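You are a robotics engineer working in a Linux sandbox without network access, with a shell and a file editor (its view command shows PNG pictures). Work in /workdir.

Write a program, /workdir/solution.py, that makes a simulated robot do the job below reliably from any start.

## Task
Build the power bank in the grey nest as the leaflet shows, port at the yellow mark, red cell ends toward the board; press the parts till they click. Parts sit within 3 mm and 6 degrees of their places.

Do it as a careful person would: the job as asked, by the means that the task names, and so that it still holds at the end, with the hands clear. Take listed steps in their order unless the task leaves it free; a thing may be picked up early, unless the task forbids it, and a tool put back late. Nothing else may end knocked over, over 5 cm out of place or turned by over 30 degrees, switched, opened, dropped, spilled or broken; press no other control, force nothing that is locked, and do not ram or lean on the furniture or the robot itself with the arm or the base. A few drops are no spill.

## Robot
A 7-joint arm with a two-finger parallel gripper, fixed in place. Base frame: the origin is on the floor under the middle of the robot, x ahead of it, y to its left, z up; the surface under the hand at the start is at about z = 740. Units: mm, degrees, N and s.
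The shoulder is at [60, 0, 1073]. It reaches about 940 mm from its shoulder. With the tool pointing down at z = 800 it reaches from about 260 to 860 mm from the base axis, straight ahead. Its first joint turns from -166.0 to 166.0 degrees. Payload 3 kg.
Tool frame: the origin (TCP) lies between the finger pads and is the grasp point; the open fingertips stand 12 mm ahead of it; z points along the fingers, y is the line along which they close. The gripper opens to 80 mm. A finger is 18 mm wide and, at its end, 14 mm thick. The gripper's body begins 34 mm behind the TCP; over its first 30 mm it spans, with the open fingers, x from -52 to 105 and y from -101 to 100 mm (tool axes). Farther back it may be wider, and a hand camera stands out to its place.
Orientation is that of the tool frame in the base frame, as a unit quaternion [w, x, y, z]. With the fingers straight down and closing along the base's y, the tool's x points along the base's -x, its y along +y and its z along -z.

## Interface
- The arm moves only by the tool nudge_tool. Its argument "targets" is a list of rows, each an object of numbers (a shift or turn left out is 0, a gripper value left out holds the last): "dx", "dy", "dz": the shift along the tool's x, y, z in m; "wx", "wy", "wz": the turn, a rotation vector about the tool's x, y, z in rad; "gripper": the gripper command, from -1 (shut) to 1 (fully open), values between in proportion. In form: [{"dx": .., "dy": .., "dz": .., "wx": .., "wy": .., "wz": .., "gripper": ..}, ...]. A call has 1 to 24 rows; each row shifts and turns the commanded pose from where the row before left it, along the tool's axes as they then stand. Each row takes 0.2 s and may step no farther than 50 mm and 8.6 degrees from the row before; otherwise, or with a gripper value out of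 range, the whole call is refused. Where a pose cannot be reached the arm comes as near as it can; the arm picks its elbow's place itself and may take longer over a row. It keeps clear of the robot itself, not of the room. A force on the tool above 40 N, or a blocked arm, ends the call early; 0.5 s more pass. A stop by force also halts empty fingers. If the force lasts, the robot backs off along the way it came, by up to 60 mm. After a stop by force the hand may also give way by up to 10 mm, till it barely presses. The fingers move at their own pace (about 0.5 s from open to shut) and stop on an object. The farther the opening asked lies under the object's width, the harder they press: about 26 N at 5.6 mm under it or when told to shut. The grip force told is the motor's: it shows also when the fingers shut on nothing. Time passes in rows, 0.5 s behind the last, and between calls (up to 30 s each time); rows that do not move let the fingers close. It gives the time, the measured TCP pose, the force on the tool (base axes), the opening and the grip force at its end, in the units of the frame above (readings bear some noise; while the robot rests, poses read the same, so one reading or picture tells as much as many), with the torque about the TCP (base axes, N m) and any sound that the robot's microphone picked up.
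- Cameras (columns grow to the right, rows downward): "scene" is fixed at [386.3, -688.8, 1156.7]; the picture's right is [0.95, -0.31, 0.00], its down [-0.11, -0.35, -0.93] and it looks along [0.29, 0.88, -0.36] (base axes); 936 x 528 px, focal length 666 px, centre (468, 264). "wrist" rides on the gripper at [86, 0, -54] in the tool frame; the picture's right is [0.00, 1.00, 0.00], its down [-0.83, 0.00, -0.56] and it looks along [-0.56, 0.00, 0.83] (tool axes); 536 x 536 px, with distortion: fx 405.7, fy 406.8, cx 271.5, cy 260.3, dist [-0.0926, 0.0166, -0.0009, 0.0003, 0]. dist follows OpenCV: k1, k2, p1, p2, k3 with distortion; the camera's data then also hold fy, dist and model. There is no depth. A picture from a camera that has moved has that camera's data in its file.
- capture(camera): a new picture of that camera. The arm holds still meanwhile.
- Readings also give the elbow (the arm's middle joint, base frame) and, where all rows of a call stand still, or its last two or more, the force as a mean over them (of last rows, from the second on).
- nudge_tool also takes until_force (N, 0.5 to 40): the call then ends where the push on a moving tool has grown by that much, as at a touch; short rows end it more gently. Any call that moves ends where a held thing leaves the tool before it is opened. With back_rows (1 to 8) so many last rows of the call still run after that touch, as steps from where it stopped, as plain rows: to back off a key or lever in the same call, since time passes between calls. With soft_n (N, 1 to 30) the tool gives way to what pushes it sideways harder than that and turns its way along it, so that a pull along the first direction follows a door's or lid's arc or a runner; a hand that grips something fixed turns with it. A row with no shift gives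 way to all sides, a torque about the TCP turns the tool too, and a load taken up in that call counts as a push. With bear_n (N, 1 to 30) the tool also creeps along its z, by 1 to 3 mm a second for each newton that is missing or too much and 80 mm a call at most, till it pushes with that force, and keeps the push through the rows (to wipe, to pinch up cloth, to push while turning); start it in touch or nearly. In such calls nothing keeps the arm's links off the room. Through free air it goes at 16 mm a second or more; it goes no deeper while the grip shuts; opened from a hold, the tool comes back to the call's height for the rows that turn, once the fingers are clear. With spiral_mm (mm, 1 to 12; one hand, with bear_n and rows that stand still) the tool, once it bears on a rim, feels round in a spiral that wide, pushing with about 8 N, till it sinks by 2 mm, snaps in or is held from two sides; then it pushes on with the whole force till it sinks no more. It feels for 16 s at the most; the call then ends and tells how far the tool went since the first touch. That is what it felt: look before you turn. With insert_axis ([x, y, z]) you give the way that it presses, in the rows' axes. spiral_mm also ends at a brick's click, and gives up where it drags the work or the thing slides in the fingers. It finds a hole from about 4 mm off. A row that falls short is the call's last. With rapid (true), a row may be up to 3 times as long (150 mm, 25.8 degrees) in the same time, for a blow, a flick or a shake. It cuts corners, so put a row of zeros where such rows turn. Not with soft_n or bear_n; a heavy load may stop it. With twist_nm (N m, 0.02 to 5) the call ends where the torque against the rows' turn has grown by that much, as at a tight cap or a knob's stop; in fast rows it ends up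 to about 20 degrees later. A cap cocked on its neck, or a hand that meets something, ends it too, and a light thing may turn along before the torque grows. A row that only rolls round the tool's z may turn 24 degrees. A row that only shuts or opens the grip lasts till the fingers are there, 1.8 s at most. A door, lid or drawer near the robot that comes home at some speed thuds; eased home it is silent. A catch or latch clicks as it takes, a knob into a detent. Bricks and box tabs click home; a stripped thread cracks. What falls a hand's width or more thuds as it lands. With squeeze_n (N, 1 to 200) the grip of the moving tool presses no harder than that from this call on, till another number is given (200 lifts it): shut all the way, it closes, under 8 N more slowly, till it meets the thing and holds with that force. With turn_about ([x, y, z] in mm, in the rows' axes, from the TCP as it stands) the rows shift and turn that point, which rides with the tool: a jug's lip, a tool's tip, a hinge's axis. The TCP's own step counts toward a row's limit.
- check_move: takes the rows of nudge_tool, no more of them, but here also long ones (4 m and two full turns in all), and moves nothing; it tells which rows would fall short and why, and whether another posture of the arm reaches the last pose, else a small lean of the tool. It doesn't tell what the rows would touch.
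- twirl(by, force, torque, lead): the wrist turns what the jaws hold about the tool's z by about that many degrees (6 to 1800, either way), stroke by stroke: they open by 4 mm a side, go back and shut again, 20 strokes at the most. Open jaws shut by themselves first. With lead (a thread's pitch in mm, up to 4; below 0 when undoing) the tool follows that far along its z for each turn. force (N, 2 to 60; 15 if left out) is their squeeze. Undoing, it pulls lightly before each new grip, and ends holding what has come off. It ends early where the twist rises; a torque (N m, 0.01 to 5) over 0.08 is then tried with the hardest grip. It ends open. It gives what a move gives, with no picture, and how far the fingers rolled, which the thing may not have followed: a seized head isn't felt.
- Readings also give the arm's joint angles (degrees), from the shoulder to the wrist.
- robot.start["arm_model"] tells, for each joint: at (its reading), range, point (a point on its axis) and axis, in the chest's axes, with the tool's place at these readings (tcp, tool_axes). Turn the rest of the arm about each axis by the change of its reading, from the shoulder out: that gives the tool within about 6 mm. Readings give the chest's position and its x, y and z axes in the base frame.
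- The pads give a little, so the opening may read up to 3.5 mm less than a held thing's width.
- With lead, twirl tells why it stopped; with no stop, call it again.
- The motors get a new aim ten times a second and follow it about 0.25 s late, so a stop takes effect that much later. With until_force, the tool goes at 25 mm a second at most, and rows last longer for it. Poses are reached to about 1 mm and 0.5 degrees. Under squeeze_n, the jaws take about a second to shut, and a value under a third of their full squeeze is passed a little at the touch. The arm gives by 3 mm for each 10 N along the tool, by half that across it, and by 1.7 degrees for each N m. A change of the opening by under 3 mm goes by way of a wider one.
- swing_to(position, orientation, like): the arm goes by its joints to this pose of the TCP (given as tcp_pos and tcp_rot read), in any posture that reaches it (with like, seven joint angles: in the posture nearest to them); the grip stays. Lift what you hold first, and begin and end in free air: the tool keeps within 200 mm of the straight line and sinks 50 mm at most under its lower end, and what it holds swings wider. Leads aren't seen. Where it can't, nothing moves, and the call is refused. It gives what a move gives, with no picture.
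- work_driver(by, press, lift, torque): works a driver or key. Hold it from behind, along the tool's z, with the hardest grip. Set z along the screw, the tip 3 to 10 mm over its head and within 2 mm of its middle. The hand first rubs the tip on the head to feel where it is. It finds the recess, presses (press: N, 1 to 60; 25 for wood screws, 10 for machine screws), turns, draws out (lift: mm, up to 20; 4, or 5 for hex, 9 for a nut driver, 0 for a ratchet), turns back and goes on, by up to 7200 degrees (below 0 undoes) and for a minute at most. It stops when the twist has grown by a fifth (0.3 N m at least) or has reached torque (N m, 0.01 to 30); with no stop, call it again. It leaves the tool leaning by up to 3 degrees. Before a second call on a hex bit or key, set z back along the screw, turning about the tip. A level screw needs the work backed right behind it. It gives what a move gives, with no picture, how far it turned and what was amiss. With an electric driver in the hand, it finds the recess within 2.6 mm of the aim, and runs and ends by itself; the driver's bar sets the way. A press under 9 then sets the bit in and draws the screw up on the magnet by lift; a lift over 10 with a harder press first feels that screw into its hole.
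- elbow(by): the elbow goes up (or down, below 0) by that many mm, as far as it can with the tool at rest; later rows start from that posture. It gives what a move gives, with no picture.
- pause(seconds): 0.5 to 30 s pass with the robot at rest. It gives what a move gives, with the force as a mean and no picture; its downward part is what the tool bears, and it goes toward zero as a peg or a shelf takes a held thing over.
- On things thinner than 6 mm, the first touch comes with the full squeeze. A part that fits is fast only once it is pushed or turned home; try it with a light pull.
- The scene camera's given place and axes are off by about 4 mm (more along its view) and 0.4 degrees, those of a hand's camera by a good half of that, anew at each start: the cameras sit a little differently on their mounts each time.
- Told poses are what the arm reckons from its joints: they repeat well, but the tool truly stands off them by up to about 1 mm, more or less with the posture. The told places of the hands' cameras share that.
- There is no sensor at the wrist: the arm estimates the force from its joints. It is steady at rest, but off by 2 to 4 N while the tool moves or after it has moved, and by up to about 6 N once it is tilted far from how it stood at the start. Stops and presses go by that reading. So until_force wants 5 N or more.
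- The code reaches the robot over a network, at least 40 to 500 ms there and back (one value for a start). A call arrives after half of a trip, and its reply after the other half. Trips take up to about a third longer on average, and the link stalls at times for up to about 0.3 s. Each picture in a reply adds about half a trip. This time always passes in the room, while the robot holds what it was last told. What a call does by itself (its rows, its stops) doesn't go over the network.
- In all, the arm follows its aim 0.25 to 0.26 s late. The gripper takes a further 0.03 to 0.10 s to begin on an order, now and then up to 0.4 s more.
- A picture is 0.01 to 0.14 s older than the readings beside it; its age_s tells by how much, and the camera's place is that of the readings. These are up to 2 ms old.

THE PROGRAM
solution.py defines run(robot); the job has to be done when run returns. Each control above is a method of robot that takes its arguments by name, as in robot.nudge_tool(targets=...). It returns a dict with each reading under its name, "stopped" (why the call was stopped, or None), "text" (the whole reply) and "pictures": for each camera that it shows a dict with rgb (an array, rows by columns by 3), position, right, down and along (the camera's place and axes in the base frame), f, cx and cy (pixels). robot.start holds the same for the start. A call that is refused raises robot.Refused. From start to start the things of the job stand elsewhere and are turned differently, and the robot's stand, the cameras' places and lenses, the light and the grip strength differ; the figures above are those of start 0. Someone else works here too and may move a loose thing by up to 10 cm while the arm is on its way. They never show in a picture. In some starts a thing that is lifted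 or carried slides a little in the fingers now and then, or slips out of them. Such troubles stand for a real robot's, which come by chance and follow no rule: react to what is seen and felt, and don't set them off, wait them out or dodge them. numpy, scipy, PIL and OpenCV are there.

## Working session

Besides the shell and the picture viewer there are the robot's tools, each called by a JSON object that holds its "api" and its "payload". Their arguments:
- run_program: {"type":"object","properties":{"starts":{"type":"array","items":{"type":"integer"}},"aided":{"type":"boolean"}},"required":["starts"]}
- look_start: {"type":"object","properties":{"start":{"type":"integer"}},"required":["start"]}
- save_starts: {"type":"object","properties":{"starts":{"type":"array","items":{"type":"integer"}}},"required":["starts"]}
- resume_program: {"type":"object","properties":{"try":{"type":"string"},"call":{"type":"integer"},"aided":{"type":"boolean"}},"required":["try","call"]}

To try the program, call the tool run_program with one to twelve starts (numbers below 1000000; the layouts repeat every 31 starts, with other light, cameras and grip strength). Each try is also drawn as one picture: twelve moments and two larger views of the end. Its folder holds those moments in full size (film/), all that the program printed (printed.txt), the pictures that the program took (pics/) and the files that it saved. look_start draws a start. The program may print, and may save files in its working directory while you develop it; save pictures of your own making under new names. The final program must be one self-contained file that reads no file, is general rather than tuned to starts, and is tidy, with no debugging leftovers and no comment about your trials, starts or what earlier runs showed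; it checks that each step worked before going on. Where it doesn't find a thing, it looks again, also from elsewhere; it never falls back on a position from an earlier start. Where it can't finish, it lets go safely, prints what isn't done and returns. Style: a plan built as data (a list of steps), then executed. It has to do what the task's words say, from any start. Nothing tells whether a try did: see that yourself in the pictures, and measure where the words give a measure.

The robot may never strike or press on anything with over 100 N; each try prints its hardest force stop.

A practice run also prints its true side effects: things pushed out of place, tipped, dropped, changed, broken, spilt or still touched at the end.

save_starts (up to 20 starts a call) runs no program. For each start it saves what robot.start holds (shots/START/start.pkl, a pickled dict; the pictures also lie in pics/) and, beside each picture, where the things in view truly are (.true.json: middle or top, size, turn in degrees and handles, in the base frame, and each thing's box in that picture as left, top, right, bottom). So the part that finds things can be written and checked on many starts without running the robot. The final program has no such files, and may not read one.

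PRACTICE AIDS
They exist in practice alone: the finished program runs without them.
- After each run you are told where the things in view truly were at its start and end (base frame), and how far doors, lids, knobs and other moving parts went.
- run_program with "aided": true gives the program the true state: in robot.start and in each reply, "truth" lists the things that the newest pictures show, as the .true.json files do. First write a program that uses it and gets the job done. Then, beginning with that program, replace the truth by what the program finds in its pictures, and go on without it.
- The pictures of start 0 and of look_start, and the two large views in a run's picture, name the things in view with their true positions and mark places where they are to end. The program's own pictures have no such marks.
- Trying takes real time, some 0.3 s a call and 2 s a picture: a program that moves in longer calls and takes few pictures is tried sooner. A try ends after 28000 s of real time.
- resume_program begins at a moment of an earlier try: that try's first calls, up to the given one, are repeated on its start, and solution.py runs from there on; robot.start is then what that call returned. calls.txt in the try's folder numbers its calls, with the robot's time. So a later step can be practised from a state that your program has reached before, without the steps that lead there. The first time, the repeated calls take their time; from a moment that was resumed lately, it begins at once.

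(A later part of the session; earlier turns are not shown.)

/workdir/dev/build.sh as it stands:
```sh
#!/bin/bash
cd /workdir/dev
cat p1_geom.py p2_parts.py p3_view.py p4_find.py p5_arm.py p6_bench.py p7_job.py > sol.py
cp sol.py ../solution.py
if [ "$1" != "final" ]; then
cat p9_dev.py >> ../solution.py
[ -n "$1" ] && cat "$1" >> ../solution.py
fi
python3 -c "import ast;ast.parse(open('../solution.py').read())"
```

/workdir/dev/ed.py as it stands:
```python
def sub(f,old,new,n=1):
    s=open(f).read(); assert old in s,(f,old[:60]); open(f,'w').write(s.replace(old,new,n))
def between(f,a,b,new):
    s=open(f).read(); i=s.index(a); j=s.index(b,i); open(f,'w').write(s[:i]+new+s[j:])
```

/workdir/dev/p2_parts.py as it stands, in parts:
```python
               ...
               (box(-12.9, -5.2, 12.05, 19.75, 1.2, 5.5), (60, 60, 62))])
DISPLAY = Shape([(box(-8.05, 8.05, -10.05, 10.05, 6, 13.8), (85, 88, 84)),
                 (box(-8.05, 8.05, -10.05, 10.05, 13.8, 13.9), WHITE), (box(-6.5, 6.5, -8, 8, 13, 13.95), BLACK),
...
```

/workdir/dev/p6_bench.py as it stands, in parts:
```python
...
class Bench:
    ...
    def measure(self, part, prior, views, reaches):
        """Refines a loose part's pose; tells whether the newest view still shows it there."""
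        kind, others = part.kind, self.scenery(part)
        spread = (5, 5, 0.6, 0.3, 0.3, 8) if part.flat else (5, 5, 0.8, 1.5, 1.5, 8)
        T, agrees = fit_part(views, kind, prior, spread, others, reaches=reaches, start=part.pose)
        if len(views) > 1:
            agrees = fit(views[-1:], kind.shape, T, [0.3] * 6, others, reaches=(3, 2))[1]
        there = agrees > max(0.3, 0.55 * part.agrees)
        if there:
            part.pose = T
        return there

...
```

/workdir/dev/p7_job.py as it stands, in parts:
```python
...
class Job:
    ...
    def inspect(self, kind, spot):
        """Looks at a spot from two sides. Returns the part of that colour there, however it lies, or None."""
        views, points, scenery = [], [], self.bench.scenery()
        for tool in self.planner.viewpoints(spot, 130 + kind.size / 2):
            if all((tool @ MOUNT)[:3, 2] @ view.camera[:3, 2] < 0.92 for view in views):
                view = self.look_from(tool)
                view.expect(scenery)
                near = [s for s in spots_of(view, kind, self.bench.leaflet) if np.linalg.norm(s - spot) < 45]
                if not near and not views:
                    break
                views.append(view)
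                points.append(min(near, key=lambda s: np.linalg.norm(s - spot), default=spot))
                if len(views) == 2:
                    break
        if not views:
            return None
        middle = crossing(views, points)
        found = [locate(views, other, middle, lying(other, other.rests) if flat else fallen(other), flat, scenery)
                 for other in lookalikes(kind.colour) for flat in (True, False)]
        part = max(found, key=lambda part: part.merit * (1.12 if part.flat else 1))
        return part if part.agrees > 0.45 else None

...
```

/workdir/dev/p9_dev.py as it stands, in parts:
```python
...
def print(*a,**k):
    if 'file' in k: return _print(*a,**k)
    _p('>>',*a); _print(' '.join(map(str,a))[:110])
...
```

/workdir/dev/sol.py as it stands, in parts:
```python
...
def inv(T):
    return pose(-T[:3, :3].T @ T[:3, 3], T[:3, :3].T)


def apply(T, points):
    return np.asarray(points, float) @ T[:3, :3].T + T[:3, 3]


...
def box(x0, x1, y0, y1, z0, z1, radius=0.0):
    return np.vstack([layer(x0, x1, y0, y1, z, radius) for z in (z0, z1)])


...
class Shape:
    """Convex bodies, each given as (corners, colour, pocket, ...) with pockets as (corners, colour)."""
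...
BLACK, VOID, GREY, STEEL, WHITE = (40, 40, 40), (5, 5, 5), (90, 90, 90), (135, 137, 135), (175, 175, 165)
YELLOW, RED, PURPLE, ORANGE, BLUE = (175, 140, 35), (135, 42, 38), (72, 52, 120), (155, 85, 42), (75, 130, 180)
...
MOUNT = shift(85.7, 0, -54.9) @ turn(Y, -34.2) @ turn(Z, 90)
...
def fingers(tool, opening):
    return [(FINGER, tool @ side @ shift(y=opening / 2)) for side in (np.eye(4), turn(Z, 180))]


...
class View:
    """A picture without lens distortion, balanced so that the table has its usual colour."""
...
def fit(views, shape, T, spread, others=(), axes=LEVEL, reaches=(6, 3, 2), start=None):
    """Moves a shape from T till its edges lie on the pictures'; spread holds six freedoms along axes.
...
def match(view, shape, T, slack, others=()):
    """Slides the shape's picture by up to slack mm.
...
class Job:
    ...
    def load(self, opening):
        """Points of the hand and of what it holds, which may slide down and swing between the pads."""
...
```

```bash
cd /workdir; grep -n "INSPECT\|locate display\|>>\|ASIDE" runs/022_start21/log.txt | cut -c1-260; grep -h "upper shell pic" runs/02[0-2]_*/log.txt | grep "fit measure " | awk '$8<0.6' | head; grep -l "fit measure upper shell pic .* q 0.4" runs/02[0-2]_*/log.txt
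```

```text
43:    locate display pics [2] mid [560.0, 56.0, 750.0] n 12 flat True q 0.89 merit 11 [559.0, 55.0, 747.5] [559.07, 55.03, 740.5] yaw 94.01 tilt 0.2
44:    locate display pics [3] mid [560.0, 54.0, 750.0] n 12 flat True q 0.75 merit 11 [559.1, 55.0, 747.6] [559.11, 54.96, 740.57] yaw 94.00 tilt 0.2
63:INSPECT lower shell [492. 209. 749.] ([490.7, 209.6, 749.7], '[490.7, 209.57, 740.81] yaw -157.30 tilt 0.2', True) truth [('lower s', [489.0, 211.0, 749.0], -157.0, 0)]
111:INSPECT cell [762. 427. 750.] ([761.1, 426.2, 750.6], '[761.1, 426.12, 750.58] yaw -100.61 tilt 0.2', True) truth [('battery', [760.0, 427.0, 750.0], -101.0, 0)]
124:>> first cell: the cell is no longer where it was
134:INSPECT cell [762. 435. 750.] ([761.1, 426.3, 750.7], '[761.09, 426.17, 750.71] yaw -100.50 tilt 0.2', True) truth [('battery', [760.0, 427.0, 750.0], -101.0, 0)]
184:INSPECT cell [835. 389. 750.] ([833.6, 387.4, 750.5], '[833.46, 387.43, 750.47] yaw 155.17 tilt 0.0', True) truth [('battery', [832.0, 389.0, 750.0], 155.0, 0)]
211:ASIDE second cell [670.79, 381.54, 750.5] yaw 155.67 tilt 27.0
258:INSPECT board [607. -26. 746.] ([605.8, -25.4, 747.4], '[605.9, -25.5, 741.28] yaw 128.04 tilt 0.2', True) truth [('circuit', [605.0, -25.0, 746.0], 128.0, 0)]
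301:    locate display pics [57, 58] mid [559.0, 55.0, 752.0] n 120 flat True q 0.57 merit 58 [558.8, 55.0, 747.4] [558.84, 55.01, 740.43] yaw 94.25 tilt 0.1
302:    locate display pics [57, 58] mid [559.0, 55.0, 752.0] n 373 flat False q 0.57 merit 59 [558.8, 55.0, 747.4] [558.74, 54.89, 740.44] yaw -85.70 tilt 0.7
303:INSPECT display [559.  55. 748.] ([558.8, 55.0, 747.4], '[558.84, 55.01, 740.43] yaw 94.25 tilt 0.1', True) truth [('display', [558.0, 56.0, 747.0], -86.0, 0)]
307:>> display module: the display is no longer where it was
314:    locate display pics [61, 62] mid [523.0, -33.0, 749.0] n 120 flat True q 0.54 merit 44 [523.3, -34.7, 746.7] [525.43, -38.83, 741.48] yaw 117.58 tilt 41.7
315:    locate display pics [61, 62] mid [523.0, -33.0, 749.0] n 373 flat False q 0.52 merit 42 [523.4, -34.4, 745.9] [525.25, -38.27, 740.37] yaw -59.23 tilt 37.6
316:INSPECT display [523. -33. 750.] ([523.3, -34.7, 746.7], '[525.43, -38.83, 741.48] yaw 117.58 tilt 41.7', True) truth [('display', [522.0, -34.0, 746.0], -62.0, 40)]
372:INSPECT upper shell [767. -61. 751.] ([766.0, -60.3, 750.6], '[766.01, -60.31, 739.37] yaw 28.22 tilt 0.1', True) truth [('upper s', [765.0, -60.0, 749.0], 28.0, 0)]
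422:INSPECT button [ 813. -253.  747.] ([811.3, -252.8, 747.0], '[811.29, -252.79, 740.33] yaw -0.00 tilt 0.1', True) truth [('push bu', [810.0, -252.0, 747.0], -64.0, 0)]
    fit measure upper shell pic 51 q 0.48 d [0.27, 1.96, -0.71, -0.06, 0.04, -0.35] -> [765.72, -20.86, 739.51] yaw 93.26 tilt 0.1
    fit measure upper shell pic 52 q 0.47 d [0.35, 2.06, -0.39, -0.04, -0.96, -0.34] -> [765.99, -20.76, 739.84] yaw 93.26 tilt 1.1
    fit measure upper shell pic 52 q 0.47 d [0.06, -0.23, 0.05, -0.04, 0.1, 0.02] -> [766.03, -20.99, 739.88] yaw 93.28 tilt 1.0
    fit measure upper shell pic 53 q 0.47 d [0.34, 1.88, -0.53, -0.16, 0.42, -0.33] -> [765.71, -20.96, 739.69] yaw 93.27 tilt 0.4
    fit measure upper shell pic 53 q 0.56 d [-0.02, -0.04, 0.02, -0.02, 0.05, -0.02] -> [765.68, -21.0, 739.72] yaw 93.26 tilt 0.4
runs/020_start3/log.txt
```

```bash
cd /workdir/dev; cat ov.py; sed -n 1,400p ../runs/020_start3/log.txt | grep -n "upper" | cut -c1-220; python3 ov.py 022_start21 57,58,61,62 display; cp a.png b.png; python3 ov.py 020_start3 49,50,51,53 "upper shell"
```

```text
import sys
from util import *
import sol
from sol import *
# ov.py run pic[,pic..] name [half]  : overlay of the last logged fit of a name in these pictures
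r=sys.argv[1]; ns=[int(x) for x in sys.argv[2].split(',')]; name=sys.argv[3]; H=int(sys.argv[4]) if len(sys.argv)>4 else 0
P,L=load(r,'dev.pkl'); ims=[]
for n in ns:
    v=View(P[n][0]); v.camera=v.told@P[n][2]; v.hand=fingers(v.told@inv(MOUNT),P[n][1])
    c=[l for l in L if l[0]==n and l[2]==name]
    T=c[-1][3]; sh=KINDS[name].shape if name in KINDS else NEST
    o=Outline(v,sh,T); o.search(T,2); px=v.project(apply(T,o.points)); ok=(o.weights>0)&(np.abs(o.errors(T))<1)
    cc=v.project(apply(T,sh.corners)); m=(cc.min(0)+cc.max(0))/2; h=H or np.ptp(cc,axis=0).max()/2+15; k=520/(2*h)
    M=np.array([[k,0,-(m[0]-h)*k],[0,k,-(m[1]-h)*k]])
    im=cv2.warpAffine((255*np.clip(v.image/200,0,1)**0.7).astype(np.uint8)[:,:,::-1],M,(520,520),flags=cv2.INTER_CUBIC)
    for p,g in zip(px,ok): cv2.circle(im,tuple(np.round(M@[*p,1]).astype(int).tolist()),1,(0,255,255) if g else (0,0,255),-1)
    cv2.putText(im,f'{n} {c[-1][1]} {ok.mean():.2f}',(5,15),0,.5,(255,255,255)); ims.append(im)
sheet(ims,min(3,len(ims)))
22:    locate upper shell pics [1] mid [768.0, -37.0, 750.0] n 24 flat True q 0.67 merit 916 ([765.4, -22.8, 751.4], '[765.45, -22.81, 740.23] yaw 93.60 tilt 0.1')
24:    locate upper shell pics [3] mid [573.0, 405.0, 750.0] n 24 flat True q 0.86 merit 1545 ([574.5, 406.4, 748.5], '[574.54, 406.33, 737.34] yaw 44.08 tilt 0.1')
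33:   upper shell [765.45, -22.81, 740.23] yaw 93.60 tilt 0.1 
278:    fit measure upper shell pic 51 q 0.48 d [0.27, 1.96, -0.71, -0.06, 0.04, -0.35] -> [765.72, -20.86, 739.51] yaw 93.26 tilt 0.1
282:    fit measure upper shell pic 52 q 0.47 d [0.35, 2.06, -0.39, -0.04, -0.96, -0.34] -> [765.99, -20.76, 739.84] yaw 93.26 tilt 1.1
283:    fit measure upper shell pic 52 q 0.47 d [0.06, -0.23, 0.05, -0.04, 0.1, 0.02] -> [766.03, -20.99, 739.88] yaw 93.28 tilt 1.0
286:    fit measure upper shell pic 53 q 0.47 d [0.34, 1.88, -0.53, -0.16, 0.42, -0.33] -> [765.71, -20.96, 739.69] yaw 93.27 tilt 0.4
287:    fit measure upper shell pic 53 q 0.56 d [-0.02, -0.04, 0.02, -0.02, 0.05, -0.02] -> [765.68, -21.0, 739.72] yaw 93.26 tilt 0.4
291:    fit check_hold upper shell pic 54 q 0.52 d [-0.14, 0.03, -0.16, 0.77, -0.05, -0.36] -> [766.29, -21.09, 759.76] yaw 93.28 tilt 0.4
292:PICKED upper shell lean [ 0.  -1.1] turn -85 stretch 621 grip 53 (0, 0, 12) 5
296:    fit check_hold upper shell pic 55 q 0.53 d [-0.11, 0.04, -0.15, 0.75, -0.02, -0.36] -> [679.38, 189.55, 783.42] yaw -90.28 tilt 0.4
301:    fit check_hold upper shell pic 56 q 0.52 d [-0.07, 0.01, -0.17, 0.49, 0.02, -0.35] -> [680.33, 189.69, 773.38] yaw -89.72 tilt 0.2
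314:    fit insert upper shell pic 57 q 0.55 d [-0.34, -0.66, 5.73, 7.82, 0.99, -0.24] -> [679.01, 190.15, 767.21] yaw -90.35 tilt 7.5
315:>> upper shell: the upper shell does not stand in its seat
322:    locate upper shell pics [59, 60] mid [678.0, 181.0, 782.0] n 24 flat True q 0.38 merit 450 ([690.4, 182.0, 752.1], '[690.43, 182.06, 740.91] yaw 86.40 tilt 0.2')
323:    locate upper shell pics [59, 60] mid [678.0, 181.0, 782.0] n 241 flat False q 0.90 merit 3571 ([679.2, 177.1, 777.3], '[679.23, 178.56, 766.18] yaw -90.47 tilt 7.7')
324:INSPECT upper shell [698. 186. 750.] ([679.2, 177.1, 777.3], '[679.23, 178.56, 766.18] yaw -90.47 tilt 7.7', False) truth [('lower s', [680.0, 190.0, 759.0], -90.0, 0), ('circuit', [679.0, 150.0, 762.0], -90.0, 0), (
327:    fit measure upper shell pic 61 q 0.94 d [0.14, 0.36, -0.15, 0.14, 0.23, 0.15] -> [679.31, 178.95, 766.04] yaw -90.36 tilt 7.8
330:    fit measure upper shell pic 62 q 0.89 d [0.07, 0.38, -0.18, -0.01, 0.47, 0.16] -> [679.21, 178.94, 766.0] yaw -90.38 tilt 7.7
331:    fit measure upper shell pic 62 q 0.86 d [-0.06, 0.04, -0.04, -0.01, -0.12, -0.01] -> [679.17, 178.98, 765.97] yaw -90.37 tilt 7.7
336:    fit measure upper shell pic 63 q 0.81 d [0.08, 0.34, -0.18, -0.02, 0.63, 0.18] -> [679.18, 178.9, 766.0] yaw -90.38 tilt 7.7
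337:    fit measure upper shell pic 63 q 0.80 d [-0.01, -0.27, -0.03, -0.04, -0.0, 0.0] -> [679.17, 178.62, 765.97] yaw -90.38 tilt 7.6
341:    fit check_hold upper shell pic 64 q 0.79 d [0.26, 0.05, -0.2, -0.03, 0.06, -0.05] -> [678.91, 178.62, 786.07] yaw -90.57 tilt 7.6
342:PICKED upper shell lean [7.9 0.1] turn 74 stretch 553 grip 53 (0, 0, 12) 5
346:    fit check_hold upper shell pic 65 q 0.81 d [0.25, 0.07, -0.16, 0.08, 0.12, -0.06] -> [679.98, 189.57, 783.41] yaw -89.97 tilt 0.8
351:    fit check_hold upper shell pic 66 q 0.72 d [0.27, -0.0, -0.17, -0.43, 0.12, -0.06] -> [680.61, 188.97, 771.05] yaw -90.48 tilt 0.2
364:    fit insert upper shell pic 67 q 0.85 d [0.22, 0.4, -0.47, 0.04, 0.18, 0.05] -> [680.5, 189.3, 760.87] yaw -90.04 tilt 0.1
369:DONE upper shell clicks 4 cpu 21Traceback (most recent call last):
  File "/workdir/dev/ov.py", line 11, in <module>
    T=c[-1][3]; sh=KINDS[name].shape if name in KINDS else NEST
      ~^^^^
IndexError: list index out of range
Traceback (most recent call last):
  File "/workdir/dev/ov.py", line 11, in <module>
    T=c[-1][3]; sh=KINDS[name].shape if name in KINDS else NEST
      ~^^^^
IndexError: list index out of range
```

```bash
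cd /workdir/dev; python3 ov.py 022_start21 58,59,62,63,64,65 display
```

```text
(no output)
```

View /workdir/dev/a.png

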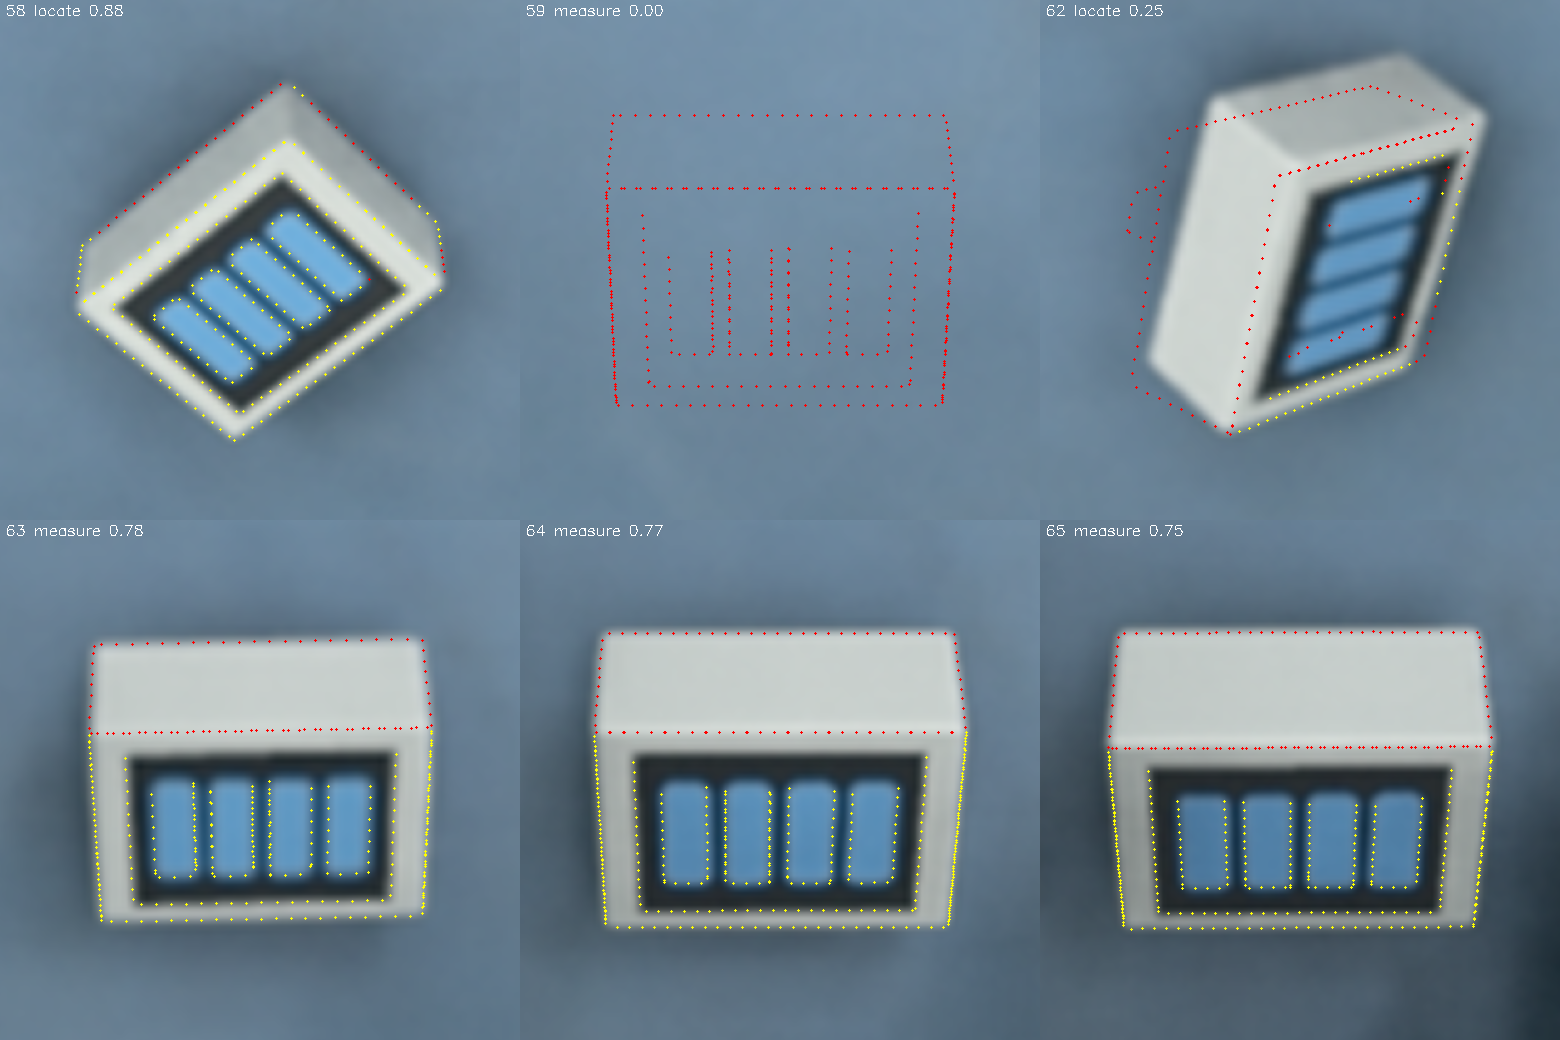

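```bash
cd /workdir/dev; cat util.py; cat > x.py <<'E'
import glob,sys
from util import *
import sol
from sol import *
def disp(side):
    return Shape([(box(-8.05, 8.05, -10.05, 10.05, 6, 13.8), side),
                 (box(-8.05, 8.05, -10.05, 10.05, 13.8, 13.9), WHITE), (box(-6.5, 6.5, -8, 8, 13, 13.95), BLACK),
                 *[(box(-4, 4, y - 1.25, y + 1.25, 13, 14), BLUE) for y in (-5.3, -1.77, 1.77, 5.3)],
                 (box(-1.27, 1.27, -5, 5, 0, 6), (60, 55, 25))])
S=[disp(c) for c in [(85,88,84),(100,102,97),(120,122,115),(140,141,133)]]
for d in sorted(glob.glob('/workdir/runs/02[12]_*')):
    r=d.split('/')[-1]; P,L=load(r,'dev.pkl')
    for n,who,name,T,q in L:
        if name=='display' and who=='measure' and q>0.4:
            for m in (n-2,n-1,n):
                v=View(P[m][0]); v.camera=v.told@P[m][2]; v.hand=fingers(v.told@inv(MOUNT),P[m][1])
                res=[fit([v],s,T,(1,1,0.6,1,1,1),reaches=(4,3,2)) for s in S]
                print(r,m,[round(float(x[1]),2) for x in res],[round(float(np.linalg.norm(apply(x[0],S[0].centre)-apply(res[0][0],S[0].centre))),2) for x in res],[round(match(v,s,res[0][0],0.3)[0]) for s in S])
            break
E
export OMP_NUM_THREADS=1 OPENBLAS_NUM_THREADS=1; python3 x.py
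```

```text
import cv2,numpy as np,pickle
def load(run,name='log.pkl'): return pickle.load(open(f'/workdir/runs/{run}/{name}','rb'))
def proj(p,X):
    X=np.atleast_2d(X)-p['position']; c=np.stack([X@p['right'],X@p['down'],X@p['along']],-1)
    x=c[:,0]/c[:,2]; y=c[:,1]/c[:,2]; k1,k2,p1,p2,k3=p.get('dist',np.zeros(5)); r=x*x+y*y; s=1+k1*r+k2*r*r+k3*r**3
    return np.stack([p['f']*(x*s+2*p1*x*y+p2*(r+2*x*x))+p['cx'],p.get('fy',p['f'])*(y*s+p1*(r+2*y*y)+2*p2*x*y)+p['cy']],-1)
def crop(p,c,h,size,gamma=0.7):
    u,v=c
    M=np.array([[size/(2*h),0,-(u-h)*size/(2*h)],[0,size/(2*h),-(v-h)*size/(2*h)]])
    im=cv2.warpAffine(p['rgb'][:,:,::-1],M,(size,size),flags=cv2.INTER_CUBIC)
    return (255*(im/255.)**gamma).astype(np.uint8)
def sheet(ims,cols,name='a'):
    ims=list(ims)
    while len(ims)%cols: ims.append(np.zeros_like(ims[0]))
    cv2.imwrite(f'/workdir/dev/{name}.png',np.vstack([np.hstack(ims[i:i+cols]) for i in range(0,len(ims),cols)]))
def rect(p,c,yaw,z,hx,hy,s,grid=5,gamma=0.7):
    xs=np.arange(-hx,hx,1/s); ys=np.arange(hy,-hy,-1/s); X,Y=np.meshgrid(xs,ys); a=np.radians(yaw)
    P=np.stack([c[0]+X*np.cos(a)-Y*np.sin(a),c[1]+X*np.sin(a)+Y*np.cos(a),np.full_like(X,z)],-1).reshape(-1,3)
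    uv=proj(p,P).reshape(*X.shape,2).astype(np.float32)
    im=cv2.remap(np.ascontiguousarray(p['rgb'][:,:,::-1]),uv[...,0],uv[...,1],cv2.INTER_CUBIC); im=(255*(im/255.)**gamma).astype(np.uint8)
    ov=im.copy()
    for x in range(-int(hx//grid)*grid,int(hx),grid):
        cv2.line(ov,(int((x+hx)*s),0),(int((x+hx)*s),9999),(255,255,255),1)
        if x%(2*grid)==0: cv2.putText(im,str(x),(int((x+hx)*s)-8,12),0,0.4,(0,255,255),1)
    for y in range(-int(hy//grid)*grid,int(hy),grid):
        cv2.line(ov,(0,int((hy-y)*s)),(9999,int((hy-y)*s)),(255,255,255),1)
        if y%(2*grid)==0: cv2.putText(im,str(y),(2,int((hy-y)*s)+4),0,0.4,(0,255,255),1)
    return cv2.addWeighted(im,0.8,ov,0.2,0)
021_start10 46 [0.9, 0.91, 0.95, 0.97] [0.0, 0.13, 0.27, 0.46] [59, 61, 60, 58]
021_start10 47 [0.85, 0.89, 0.98, 0.98] [0.0, 0.23, 0.47, 0.56] [65, 67, 68, 66]
021_start10 48 [0.91, 0.91, 0.99, 0.99] [0.0, 0.05, 0.14, 0.16] [68, 71, 70, 67]
021_start11 66 [0.91, 0.92, 0.96, 0.99] [0.0, 0.0, 0.09, 0.15] [49, 48, 46, 44]
021_start11 67 [0.86, 0.91, 0.97, 0.98] [0.0, 0.19, 0.29, 0.43] [55, 56, 54, 51]
021_start11 68 [0.89, 0.93, 0.99, 0.99] [0.0, 0.01, 0.12, 0.13] [58, 58, 56, 53]
021_start12 58 [0.87, 0.88, 0.92, 0.94] [0.0, 0.18, 0.27, 0.33] [64, 65, 65, 62]
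021_start12 59 [0.81, 0.83, 0.9, 0.93] [0.0, 0.21, 0.49, 0.67] [66, 68, 68, 65]
021_start12 60 [0.88, 0.89, 0.94, 0.99] [0.0, 0.02, 0.12, 0.24] [69, 72, 71, 68]
021_start3 50 [0.73, 0.76, 0.83, 0.91] [0.0, 0.2, 0.47, 0.7] [54, 53, 50, 46]
021_start3 51 [0.84, 0.88, 0.95, 0.98] [0.0, 0.2, 0.44, 0.46] [61, 63, 62, 59]
021_start3 52 [0.88, 0.92, 0.95, 0.99] [0.0, 0.02, 0.06, 0.11] [58, 56, 52, 48]
021_start5 50 [0.86, 0.89, 0.97, 0.95] [0.0, 0.12, 0.17, 0.52] [71, 73, 73, 70]
021_start5 51 [0.87, 0.9, 0.97, 0.98] [0.0, 0.19, 0.29, 0.38] [74, 77, 78, 76]
021_start5 52 [0.89, 0.89, 0.93, 0.99] [0.0, 0.05, 0.14, 0.25] [76, 78, 78, 75]
021_start8 60 [0.86, 0.91, 0.97, 0.98] [0.0, 0.12, 0.2, 0.28] [65, 67, 68, 66]
021_start8 61 [0.85, 0.95, 0.97, 0.97] [0.0, 0.13, 0.22, 0.25] [61, 64, 66, 66]
021_start8 62 [0.9, 0.91, 0.99, 0.99] [0.0, 0.02, 0.18, 0.22] [67, 68, 66, 63]
022_start11 49 [0.91, 0.92, 0.95, 0.99] [0.0, 0.01, 0.07, 0.07] [53, 52, 50, 48]
022_start11 50 [0.85, 0.92, 0.98, 0.99] [0.0, 0.17, 0.28, 0.36] [60, 61, 59, 56]
022_start11 51 [0.88, 0.92, 0.99, 0.99] [0.0, 0.04, 0.12, 0.15] [61, 61, 59, 56]
022_start13 110 [0.86, 0.88, 0.91, 0.93] [0.0, 0.04, 0.14, 0.23] [48, 46, 43, 40]
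022_start13 111 [0.88, 0.9, 0.92, 0.92] [0.0, 0.12, 0.2, 0.5] [57, 57, 55, 52]
022_start13 112 [0.9, 0.9, 0.91, 0.93] [0.0, 0.0, 0.01, 0.01] [49, 45, 41, 36]
022_start14 50 [0.92, 0.92, 0.97, 0.99] [0.0, 0.03, 0.09, 0.12] [49, 50, 49, 47]
022_start14 51 [0.87, 0.92, 0.98, 0.97] [0.0, 0.19, 0.22, 0.34] [56, 57, 56, 53]
022_start14 52 [0.89, 0.92, 0.99, 0.99] [0.0, 0.02, 0.12, 0.16] [58, 59, 58, 55]
022_start15 50 [0.88, 0.9, 0.93, 0.97] [0.0, 0.08, 0.04, 0.07] [53, 52, 51, 49]
022_start15 51 [0.8, 0.86, 0.93, 0.97] [0.0, 0.48, 0.75, 0.77] [46, 47, 46, 42]
022_start15 52 [0.88, 0.91, 0.96, 0.98] [0.0, 0.04, 0.13, 0.17] [62, 65, 66, 63]
022_start17 50 [0.79, 0.82, 0.87, 0.99] [0.0, 0.35, 0.48, 1.0] [68, 68, 66, 63]
022_start17 51 [0.86, 0.93, 0.98, 0.99] [0.0, 0.28, 0.41, 0.48] [62, 62, 61, 58]
022_start17 52 [0.89, 0.9, 0.92, 0.96] [0.0, 0.01, 0.03, 0.06] [65, 65, 64, 61]
022_start19 51 [0.87, 0.93, 0.95, 0.98] [0.0, 0.05, 0.14, 0.22] [54, 55, 55, 53]
022_start19 52 [0.89, 0.97, 0.99, 0.98] [0.0, 0.09, 0.18, 0.32] [51, 53, 53, 52]
022_start19 53 [0.89, 0.9, 0.95, 0.99] [0.0, 0.01, 0.02, 0.03] [50, 48, 44, 41]
022_start20 53 [0.85, 0.86, 0.93, 0.94] [0.0, 0.14, 0.19, 0.26] [41, 40, 37, 34]
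022_start20 54 [0.86, 0.88, 0.91, 0.93] [0.0, 0.12, 0.21, 0.38] [56, 58, 57, 54]
022_start20 55 [0.88, 0.91, 0.93, 0.98] [0.0, 0.01, 0.08, 0.16] [62, 64, 64, 61]
022_start21 61 [0.69, 0.81, 0.84, 0.84] [0.0, 0.18, 0.33, 0.37] [42, 45, 46, 44]
022_start21 62 [0.52, 0.66, 0.77, 0.78] [0.0, 0.36, 0.61, 0.73] [40, 45, 50, 51]
022_start21 63 [0.63, 0.71, 0.78, 0.78] [0.0, 0.03, 0.02, 0.01] [41, 46, 51, 53]
```

```bash
cd /workdir/dev; python3 - <<'E'
from ed import *
sub('p2_parts.py',"6, 13.8), (85, 88, 84))","6, 13.8), (115, 117, 111))")
sub('p6_bench.py',"there = agrees > max(0.3, 0.55 * part.agrees)","there = agrees > (0.25 if len(views) > 1 else max(0.3, 0.5 * part.agrees))")
sub('p7_job.py',"return part if part.agrees > 0.45 else None","return part if part.agrees > 0.42 else None")
E
./build.sh
```

```text
(no output)
```

{"api": "run_program", "payload": {"starts": [22,23,24,25,26,27,28,29,30], "aided": true}}

```text
start 22: the program ran to its end; ended at 420 s after 238 calls; force stops 0; side effects: none; picture: runs/023_start22/film.png
truly, at the start (base frame, mm): lower shell middle [550.0, 310.0, 749.0], turned 30.0 degrees; circuit board middle [537.0, 177.0, 746.0], turned -74.0 degrees; battery cell middle [755.0, 367.0, 750.0], turned -169.0 degrees; battery cell middle [638.0, 519.0, 750.0], turned -153.0 degrees; display module middle [763.0, 122.0, 747.0], turned 161.0 degrees; upper shell middle [869.0, -64.0, 749.0], turned 125.0 degrees; push button middle [603.0, 44.0, 747.0], turned 105.0 degrees; small parts holder middle [640.0, -60.0, 744.0], turned -90.0 degrees
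truly, at the end (base frame, mm): lower shell middle [680.0, 240.0, 759.0], turned -90.0 degrees; display module middle [680.0, 207.0, 766.0], turned -91.0 degrees; upper shell middle [680.0, 240.0, 769.0], turned -90.0 degrees; push button middle [664.0, 208.0, 777.0], turned 163.0 degrees; small parts holder middle [640.0, -60.0, 744.0], turned -90.0 degrees; power bank leaflet middle [928.0, 240.0, 873.0], turned -95.0 degrees; cell rest middle [755.0, 460.0, 743.0], turned -90.0 degrees

start 23: the program ran to its end; ended at 496 s after 262 calls; force stops 0; side effects: none; picture: runs/023_start23/film.png
truly, at the start (base frame, mm): lower shell middle [519.0, 292.0, 749.0], turned 104.0 degrees; circuit board middle [560.0, -55.0, 746.0], turned -1.0 degrees; battery cell middle [747.0, 341.0, 750.0], turned -21.0 degrees; battery cell middle [879.0, 242.0, 750.0], turned -74.0 degrees; display module middle [726.0, 74.0, 747.0], turned -129.0 degrees; upper shell middle [585.0, 127.0, 749.0], turned 118.0 degrees; push button middle [662.0, 67.0, 747.0], turned 16.0 degrees; small parts holder middle [690.0, -110.0, 744.0], turned -90.0 degrees
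truly, at the end (base frame, mm): lower shell middle [731.0, 190.0, 759.0], turned -90.0 degrees; display module middle [731.0, 157.0, 766.0], turned -90.0 degrees; upper shell middle [731.0, 190.0, 769.0], turned -90.0 degrees; push button middle [714.0, 158.0, 776.0], turned 44.0 degrees; small parts holder middle [690.0, -110.0, 744.0], turned -90.0 degrees; cell rest middle [805.0, 410.0, 743.0], turned -90.0 degrees; power bank leaflet middle [1020.0, 146.0, 873.0], turned -90.0 degrees
push button: the button is no longer where it was

start 24: the program ran to its end; ended at 600 s after 282 calls; force stops 0; side effects: none; picture: runs/023_start24/film.png
truly, at the start (base frame, mm): lower shell middle [519.0, 149.0, 749.0], turned 6.0 degrees; circuit board middle [724.0, -48.0, 746.0], turned 168.0 degrees; battery cell middle [693.0, 304.0, 750.0], turned 110.0 degrees; battery cell middle [859.0, 273.0, 750.0], turned 92.0 degrees; display module middle [761.0, -170.0, 747.0], turned 97.0 degrees; upper shell middle [533.0, -171.0, 749.0], turned -39.0 degrees; push button middle [581.0, 57.0, 747.0], turned 83.0 degrees
truly, at the end (base frame, mm): lower shell middle [730.0, 140.0, 759.0], turned -90.0 degrees; display module middle [731.0, 108.0, 766.0], turned 91.0 degrees; upper shell middle [730.0, 140.0, 769.0], turned -90.0 degrees; push button middle [714.0, 108.0, 776.0], turned 127.0 degrees; small parts holder middle [690.0, -160.0, 744.0], turned -90.0 degrees; cell rest middle [805.0, 360.0, 743.0], turned -90.0 degrees; power bank leaflet middle [997.0, 119.0, 873.0], turned -94.0 degrees
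second cell: the cell is no longer where it was
second cell: the cell is no longer where it was
second cell: the cell is no longer where it was

start 25: the program ran to its end; ended at 794 s after 278 calls; force stops 0; side effects: none; picture: runs/023_start25/film.png
truly, at the start (base frame, mm): lower shell middle [570.0, 211.0, 749.0], turned -26.0 degrees; circuit board middle [541.0, 19.0, 746.0], turned -30.0 degrees; battery cell middle [676.0, 262.0, 750.0], turned 64.0 degrees; battery cell middle [856.0, 343.0, 750.0], turned -144.0 degrees; display module middle [725.0, -361.0, 747.0], turned -93.0 degrees; upper shell middle [777.0, -58.0, 749.0], turned -89.0 degrees; push button middle [644.0, -136.0, 747.0], turned 61.0 degrees; small parts holder middle [640.0, -260.0, 744.0], turned -90.0 degrees
truly, at the end (base frame, mm): lower shell middle [680.0, 40.0, 759.0], turned -90.0 degrees; circuit board middle [679.0, -1.0, 762.0], turned -91.0 degrees; battery cell middle [692.0, 55.0, 763.0], turned -91.0 degrees; battery cell middle [667.0, 55.0, 763.0], turned -90.0 degrees; display module middle [680.0, 7.0, 766.0], turned -90.0 degrees; upper shell middle [777.0, -58.0, 749.0], turned -89.0 degrees; push button middle [644.0, -136.0, 747.0], turned 61.0 degrees; power bank leaflet middle [926.0, -14.0, 873.0], turned -90.0 degrees; small parts holder middle [640.0, -260.0, 744.0], turned -90.0 degrees; cell rest middle [755.0, 260.0, 743.0], turned -90.0 degrees
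lower shell into the nest: the lower shell is no longer where it was
upper shell: the upper shell cannot be reached
upper shell: the upper shell cannot be reached
upper shell: the upper shell cannot be reached
upper shell: the upper shell cannot be reached
upper shell: the upper shell cannot be reached
upper shell: the upper shell cannot be reached
upper shell: the upper shell cannot be reached
upper shell: the upper shell cannot be reached
upper shell: the upper shell cannot be reached
upper shell: the upper shell cannot be reached
upper shell: the upper shell cannot be reached
upper shell: the upper shell cannot be reached
Stopped: the upper shell would not go in. Not done: upper shell, push button.

start 26: the program ran to its end; ended at 512 s after 265 calls; force stops 0; side effects: none; picture: runs/023_start26/film.png
truly, at the start (base frame, mm): lower shell middle [535.0, 180.0, 749.0], turned -34.0 degrees; circuit board middle [677.0, -79.0, 746.0], turned -46.0 degrees; battery cell middle [587.0, 341.0, 751.0], turned -103.0 degrees; battery cell middle [787.0, 167.0, 750.0], turned 99.0 degrees; display module middle [798.0, 87.0, 747.0], turned -74.0 degrees; upper shell middle [814.0, -189.0, 749.0], turned -89.0 degrees; push button middle [576.0, -34.0, 747.0], turned -137.0 degrees; cell rest middle [738.0, 300.0, 743.0], turned -86.0 degrees
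truly, at the end (base frame, mm): lower shell middle [680.0, 90.0, 759.0], turned -90.0 degrees; display module middle [679.0, 58.0, 766.0], turned -89.0 degrees; upper shell middle [680.0, 90.0, 770.0], turned -90.0 degrees; push button middle [663.0, 59.0, 778.0], turned -77.0 degrees; small parts holder middle [640.0, -210.0, 744.0], turned -90.0 degrees; cell rest middle [738.0, 300.0, 743.0], turned -86.0 degrees; power bank leaflet middle [930.0, 117.0, 873.0], turned -90.0 degrees
second cell: stopped in row 6: the held thing left the tool; the commanded pose is now the measured one
second cell: stopped in row 24: the held thing left the tool; the commanded pose is now the measured one

start 27: the program ran to its end; ended at 467 s after 250 calls; force stops 0; side effects: none; picture: runs/023_start27/film.png
truly, at the start (base frame, mm): lower shell middle [609.0, 322.0, 749.0], turned -127.0 degrees; circuit board middle [663.0, -12.0, 746.0], turned -92.0 degrees; battery cell middle [812.0, 265.0, 754.0], turned -63.0 degrees; battery cell middle [822.0, 365.0, 750.0], turned 176.0 degrees; display module middle [602.0, -125.0, 747.0], turned 167.0 degrees; upper shell middle [596.0, 108.0, 749.0], turned 74.0 degrees; push button middle [846.0, -61.0, 747.0], turned -153.0 degrees; small parts holder middle [690.0, -160.0, 744.0], turned -90.0 degrees
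truly, at the end (base frame, mm): lower shell middle [730.0, 140.0, 759.0], turned -90.0 degrees; display module middle [730.0, 107.0, 766.0], turned -92.0 degrees; upper shell middle [730.0, 140.0, 769.0], turned -90.0 degrees; push button middle [713.0, 108.0, 776.0], turned -76.0 degrees; small parts holder middle [690.0, -160.0, 744.0], turned -90.0 degrees; cell rest middle [831.0, 276.0, 743.0], turned -63.0 degrees; power bank leaflet middle [1021.0, 77.0, 873.0], turned -92.0 degrees

start 28: the program ran to its end; ended at 442 s after 241 calls; force stops 0; side effects: none; picture: runs/023_start28/film.png
truly, at the start (base frame, mm): lower shell middle [592.0, 322.0, 749.0], turned -141.0 degrees; circuit board middle [769.0, -8.0, 746.0], turned 25.0 degrees; battery cell middle [712.0, 307.0, 750.0], turned -58.0 degrees; battery cell middle [804.0, 199.0, 750.0], turned 97.0 degrees; display module middle [549.0, 54.0, 747.0], turned -44.0 degrees; upper shell middle [789.0, -193.0, 749.0], turned -17.0 degrees; push button middle [588.0, -45.0, 747.0], turned -113.0 degrees; small parts holder middle [640.0, -160.0, 744.0], turned -90.0 degrees
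truly, at the end (base frame, mm): lower shell middle [680.0, 140.0, 759.0], turned -90.0 degrees; display module middle [679.0, 108.0, 766.0], turned -90.0 degrees; upper shell middle [680.0, 140.0, 770.0], turned -90.0 degrees; push button middle [663.0, 108.0, 778.0], turned -29.0 degrees; small parts holder middle [640.0, -160.0, 744.0], turned -90.0 degrees; cell rest middle [755.0, 360.0, 743.0], turned -90.0 degrees; power bank leaflet middle [966.0, 132.0, 873.0], turned -85.0 degrees

start 29: the program ran to its end; ended at 529 s after 252 calls; force stops 0; side effects: none; picture: runs/023_start29/film.png
truly, at the start (base frame, mm): lower shell middle [514.0, 298.0, 749.0], turned -32.0 degrees; circuit board middle [655.0, 89.0, 746.0], turned -167.0 degrees; battery cell middle [739.0, 332.0, 750.0], turned 118.0 degrees; battery cell middle [829.0, 326.0, 750.0], turned 33.0 degrees; display module middle [816.0, 103.0, 747.0], turned 29.0 degrees; upper shell middle [836.0, -81.0, 749.0], turned 30.0 degrees; push button middle [641.0, 170.0, 747.0], turned -91.0 degrees; small parts holder middle [690.0, -110.0, 744.0], turned -90.0 degrees
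truly, at the end (base frame, mm): lower shell middle [730.0, 190.0, 759.0], turned -90.0 degrees; display module middle [729.0, 157.0, 766.0], turned 91.0 degrees; upper shell middle [730.0, 190.0, 769.0], turned -90.0 degrees; push button middle [713.0, 158.0, 776.0], turned -63.0 degrees; small parts holder middle [690.0, -110.0, 744.0], turned -90.0 degrees; cell rest middle [805.0, 410.0, 743.0], turned -90.0 degrees; power bank leaflet middle [1014.0, 216.0, 873.0], turned -90.0 degrees

start 30: the program ran to its end; ended at 788 s after 314 calls; force stops 0; side effects: none; picture: runs/023_start30/film.png
truly, at the start (base frame, mm): lower shell middle [516.0, 197.0, 749.0], turned -9.0 degrees; circuit board middle [674.0, 31.0, 746.0], turned -99.0 degrees; battery cell middle [661.0, 503.0, 750.0], turned -17.0 degrees; battery cell middle [854.0, 308.0, 751.0], turned -104.0 degrees; display module middle [885.0, -46.0, 747.0], turned -166.0 degrees; upper shell middle [479.0, 11.0, 749.0], turned 145.0 degrees; push button middle [762.0, 158.0, 747.0], turned -92.0 degrees; small parts holder middle [640.0, -110.0, 744.0], turned -90.0 degrees
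truly, at the end (base frame, mm): lower shell middle [680.0, 190.0, 759.0], turned -90.0 degrees; circuit board middle [679.0, 150.0, 762.0], turned -91.0 degrees; battery cell middle [692.0, 205.0, 763.0], turned -90.0 degrees; battery cell middle [667.0, 205.0, 763.0], turned -90.0 degrees; display module middle [885.0, -46.0, 747.0], turned -166.0 degrees; upper shell middle [479.0, 11.0, 749.0], turned 145.0 degrees; push button middle [762.0, 158.0, 747.0], turned -92.0 degrees; small parts holder middle [640.0, -110.0, 744.0], turned -90.0 degrees; power bank leaflet middle [971.0, 206.0, 873.0], turned -90.0 degrees
second cell: the cell is no longer where it was
display module: the display cannot be reached
display module: the display cannot be reached
display module: the display cannot be reached
display module: the display cannot be reached
display module: the display cannot be reached
display module: the display cannot be reached
display module: the display cannot be reached
display module: the display cannot be reached
display module: the display cannot be reached
display module: the display cannot be reached
display module: the display cannot be reached
display module: the display cannot be reached
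Stopped: the display would not go in. Not done: display module, upper shell, push button.
```

```bash
cd /workdir; grep -n "SURVEY" -A10 runs/023_start25/log.txt | cut -c1-330; grep -n "INSPECT upper" runs/023_start25/log.txt | head -2 | cut -c1-300; echo; grep -n "SURVEY" -A10 runs/023_start30/log.txt | cut -c1-330;  grep -n "INSPECT disp" runs/023_start30/log.txt | head -2 | cut -c1-300; grep -n ">>" -B3 runs/023_start24/log.txt | cut -c1-200
```

```text
43:SURVEY 
44-   lower shell [570.62, 210.73, 740.79] yaw -26.11 tilt 0.1 
45-   upper shell [777.63, -58.56, 740.0] yaw -88.61 tilt 0.0 
46-   cell [858.12, 344.44, 750.24] yaw -143.44 tilt 0.0 
47-   cell [677.69, 262.72, 750.12] yaw 63.96 tilt 0.0 
48-   board [541.04, 18.57, 740.29] yaw -29.92 tilt 0.1 
49-   display [726.1, -362.13, 739.96] yaw 84.93 tilt 0.0 
50-   button [645.36, -136.77, 739.91] yaw -0.00 tilt 0.0 
51-   leaflet [('[842.71, -17.83, 740.0] yaw 0.43 tilt 0.0', array([  -1.        , -213.25242895,    0.        ]), array([195.        , 221.27845945, 267.        ]))] clutter [[639.0, -260.0], [639.0, -260.0], [751.0, 256.0], [751.0, 259.0], [751.0, 261.0]]
52-  t47.2 travel n14 at [548.2, 201.7, 857.1] err [0.3, 0.3, 0.2, 0.2, 0.0, -0.2] F [0.0, 0.2, -1.4] op 80.1  J [64, 23, -40, 131, 27, 34, -19]
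53-  PIC 10 dbias [-0.26  0.08 -0.17]
355:INSPECT upper shell [778. -59. 751.] ([776.6, -58.2, 752.3], '[776.59, -58.19, 741.1] yaw -88.44 tilt 0.1', True) truth [('upper s', [777.0, -58.0, 749.0], -89.0, 0)]
367:INSPECT upper shell [779. -59. 750.] ([776.5, -58.2, 752.4], '[776.5, -58.23, 741.19] yaw -88.44 tilt 0.1', True) truth [('upper s', [777.0, -58.0, 749.0], -89.0, 0)]

41:SURVEY 
42-   lower shell [515.45, 197.21, 739.89] yaw -9.45 tilt 0.1 
43-   upper shell [479.29, 10.98, 738.42] yaw 144.54 tilt 0.1 
44-   cell [660.8, 502.46, 750.15] yaw -17.21 tilt 0.0 
45-   cell [854.5, 306.89, 750.51] yaw -105.15 tilt 0.0 
46-   board [673.41, 30.28, 740.07] yaw -99.28 tilt 0.1 
47-   display [884.35, -46.85, 740.02] yaw 11.52 tilt 0.0 
48-   button [762.07, 156.81, 739.9] yaw -0.00 tilt 0.0 
49-   leaflet [('[878.42, 165.46, 740.0] yaw 0.12 tilt 0.0', array([  -1.       , -178.9956779,    0.       ]), array([195.        , 254.57925475, 267.        ]))] clutter [[638.0, -110.0], [817.0, -506.0], [569.0, -523.0], [638.0, -110.0], [763.0, 367.0], [757.0, 384.0]]
50-  t43.8 travel n13 at [492.6, 187.8, 855.8] err [-0.4, 0.3, -0.2, -0.2, 0.2, 0.1] F [1.3, 0.6, 1.6] op 80.0  J [53, 12, -28, 143, 12, 28, -8]
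51-  PIC 10 dbias [ 0.05 -0.18  0.12]
284:INSPECT display [884. -47. 747.] ([884.6, -46.8, 747.1], '[884.66, -46.74, 740.07] yaw 13.60 tilt 0.3', True) truth [('display', [885.0, -46.0, 747.0], -166.0, 0)]
297:INSPECT display [885. -46. 750.] ([884.5, -46.5, 747.1], '[884.55, -46.48, 740.08] yaw 13.62 tilt 0.2', True) truth [('display', [885.0, -46.0, 747.0], -166.0, 0)]
162-  PIC 32 dbias [-0.33  0.23  0.1 ]
163-    fit measure cell pic 32 q 0.49 d [0.08, 0.11, -0.04, -0.14, 0.03, -0.39] -> [858.64, 274.0, 750.31] yaw 91.86 tilt 0.1
164-    fit measure cell pic 32 q 0.23 d [-0.14, -0.06, 0.1, -0.2, 0.0, -0.09] -> [858.5, 273.93, 750.41] yaw 91.77 tilt 0.3
165:>> second cell: the cell is no longer where it was
--
184-  PIC 38 dbias [-0.09  0.37 -0.17]
185-    fit measure cell pic 38 q 0.48 d [0.04, -0.16, 0.05, 0.16, 0.16, 0.26] -> [858.39, 273.91, 750.35] yaw 92.51 tilt 0.2
186-    fit measure cell pic 38 q 0.25 d [0.12, 0.23, -0.04, -0.3, -0.01, -0.37] -> [858.51, 274.14, 750.31] yaw 92.14 tilt 0.1
187:>> second cell: the cell is no longer where it was
--
206-  PIC 44 dbias [-0.04  0.18  0.18]
207-    fit measure cell pic 44 q 0.51 d [0.23, -0.12, -0.11, -0.09, 0.03, -0.31] -> [858.63, 273.97, 750.34] yaw 91.93 tilt 0.1
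208-    fit measure cell pic 44 q 0.24 d [-0.03, -0.02, 0.05, -0.15, -0.01, 0.01] -> [858.6, 273.95, 750.39] yaw 91.94 tilt 0.3
209:>> second cell: the cell is no longer where it was
```

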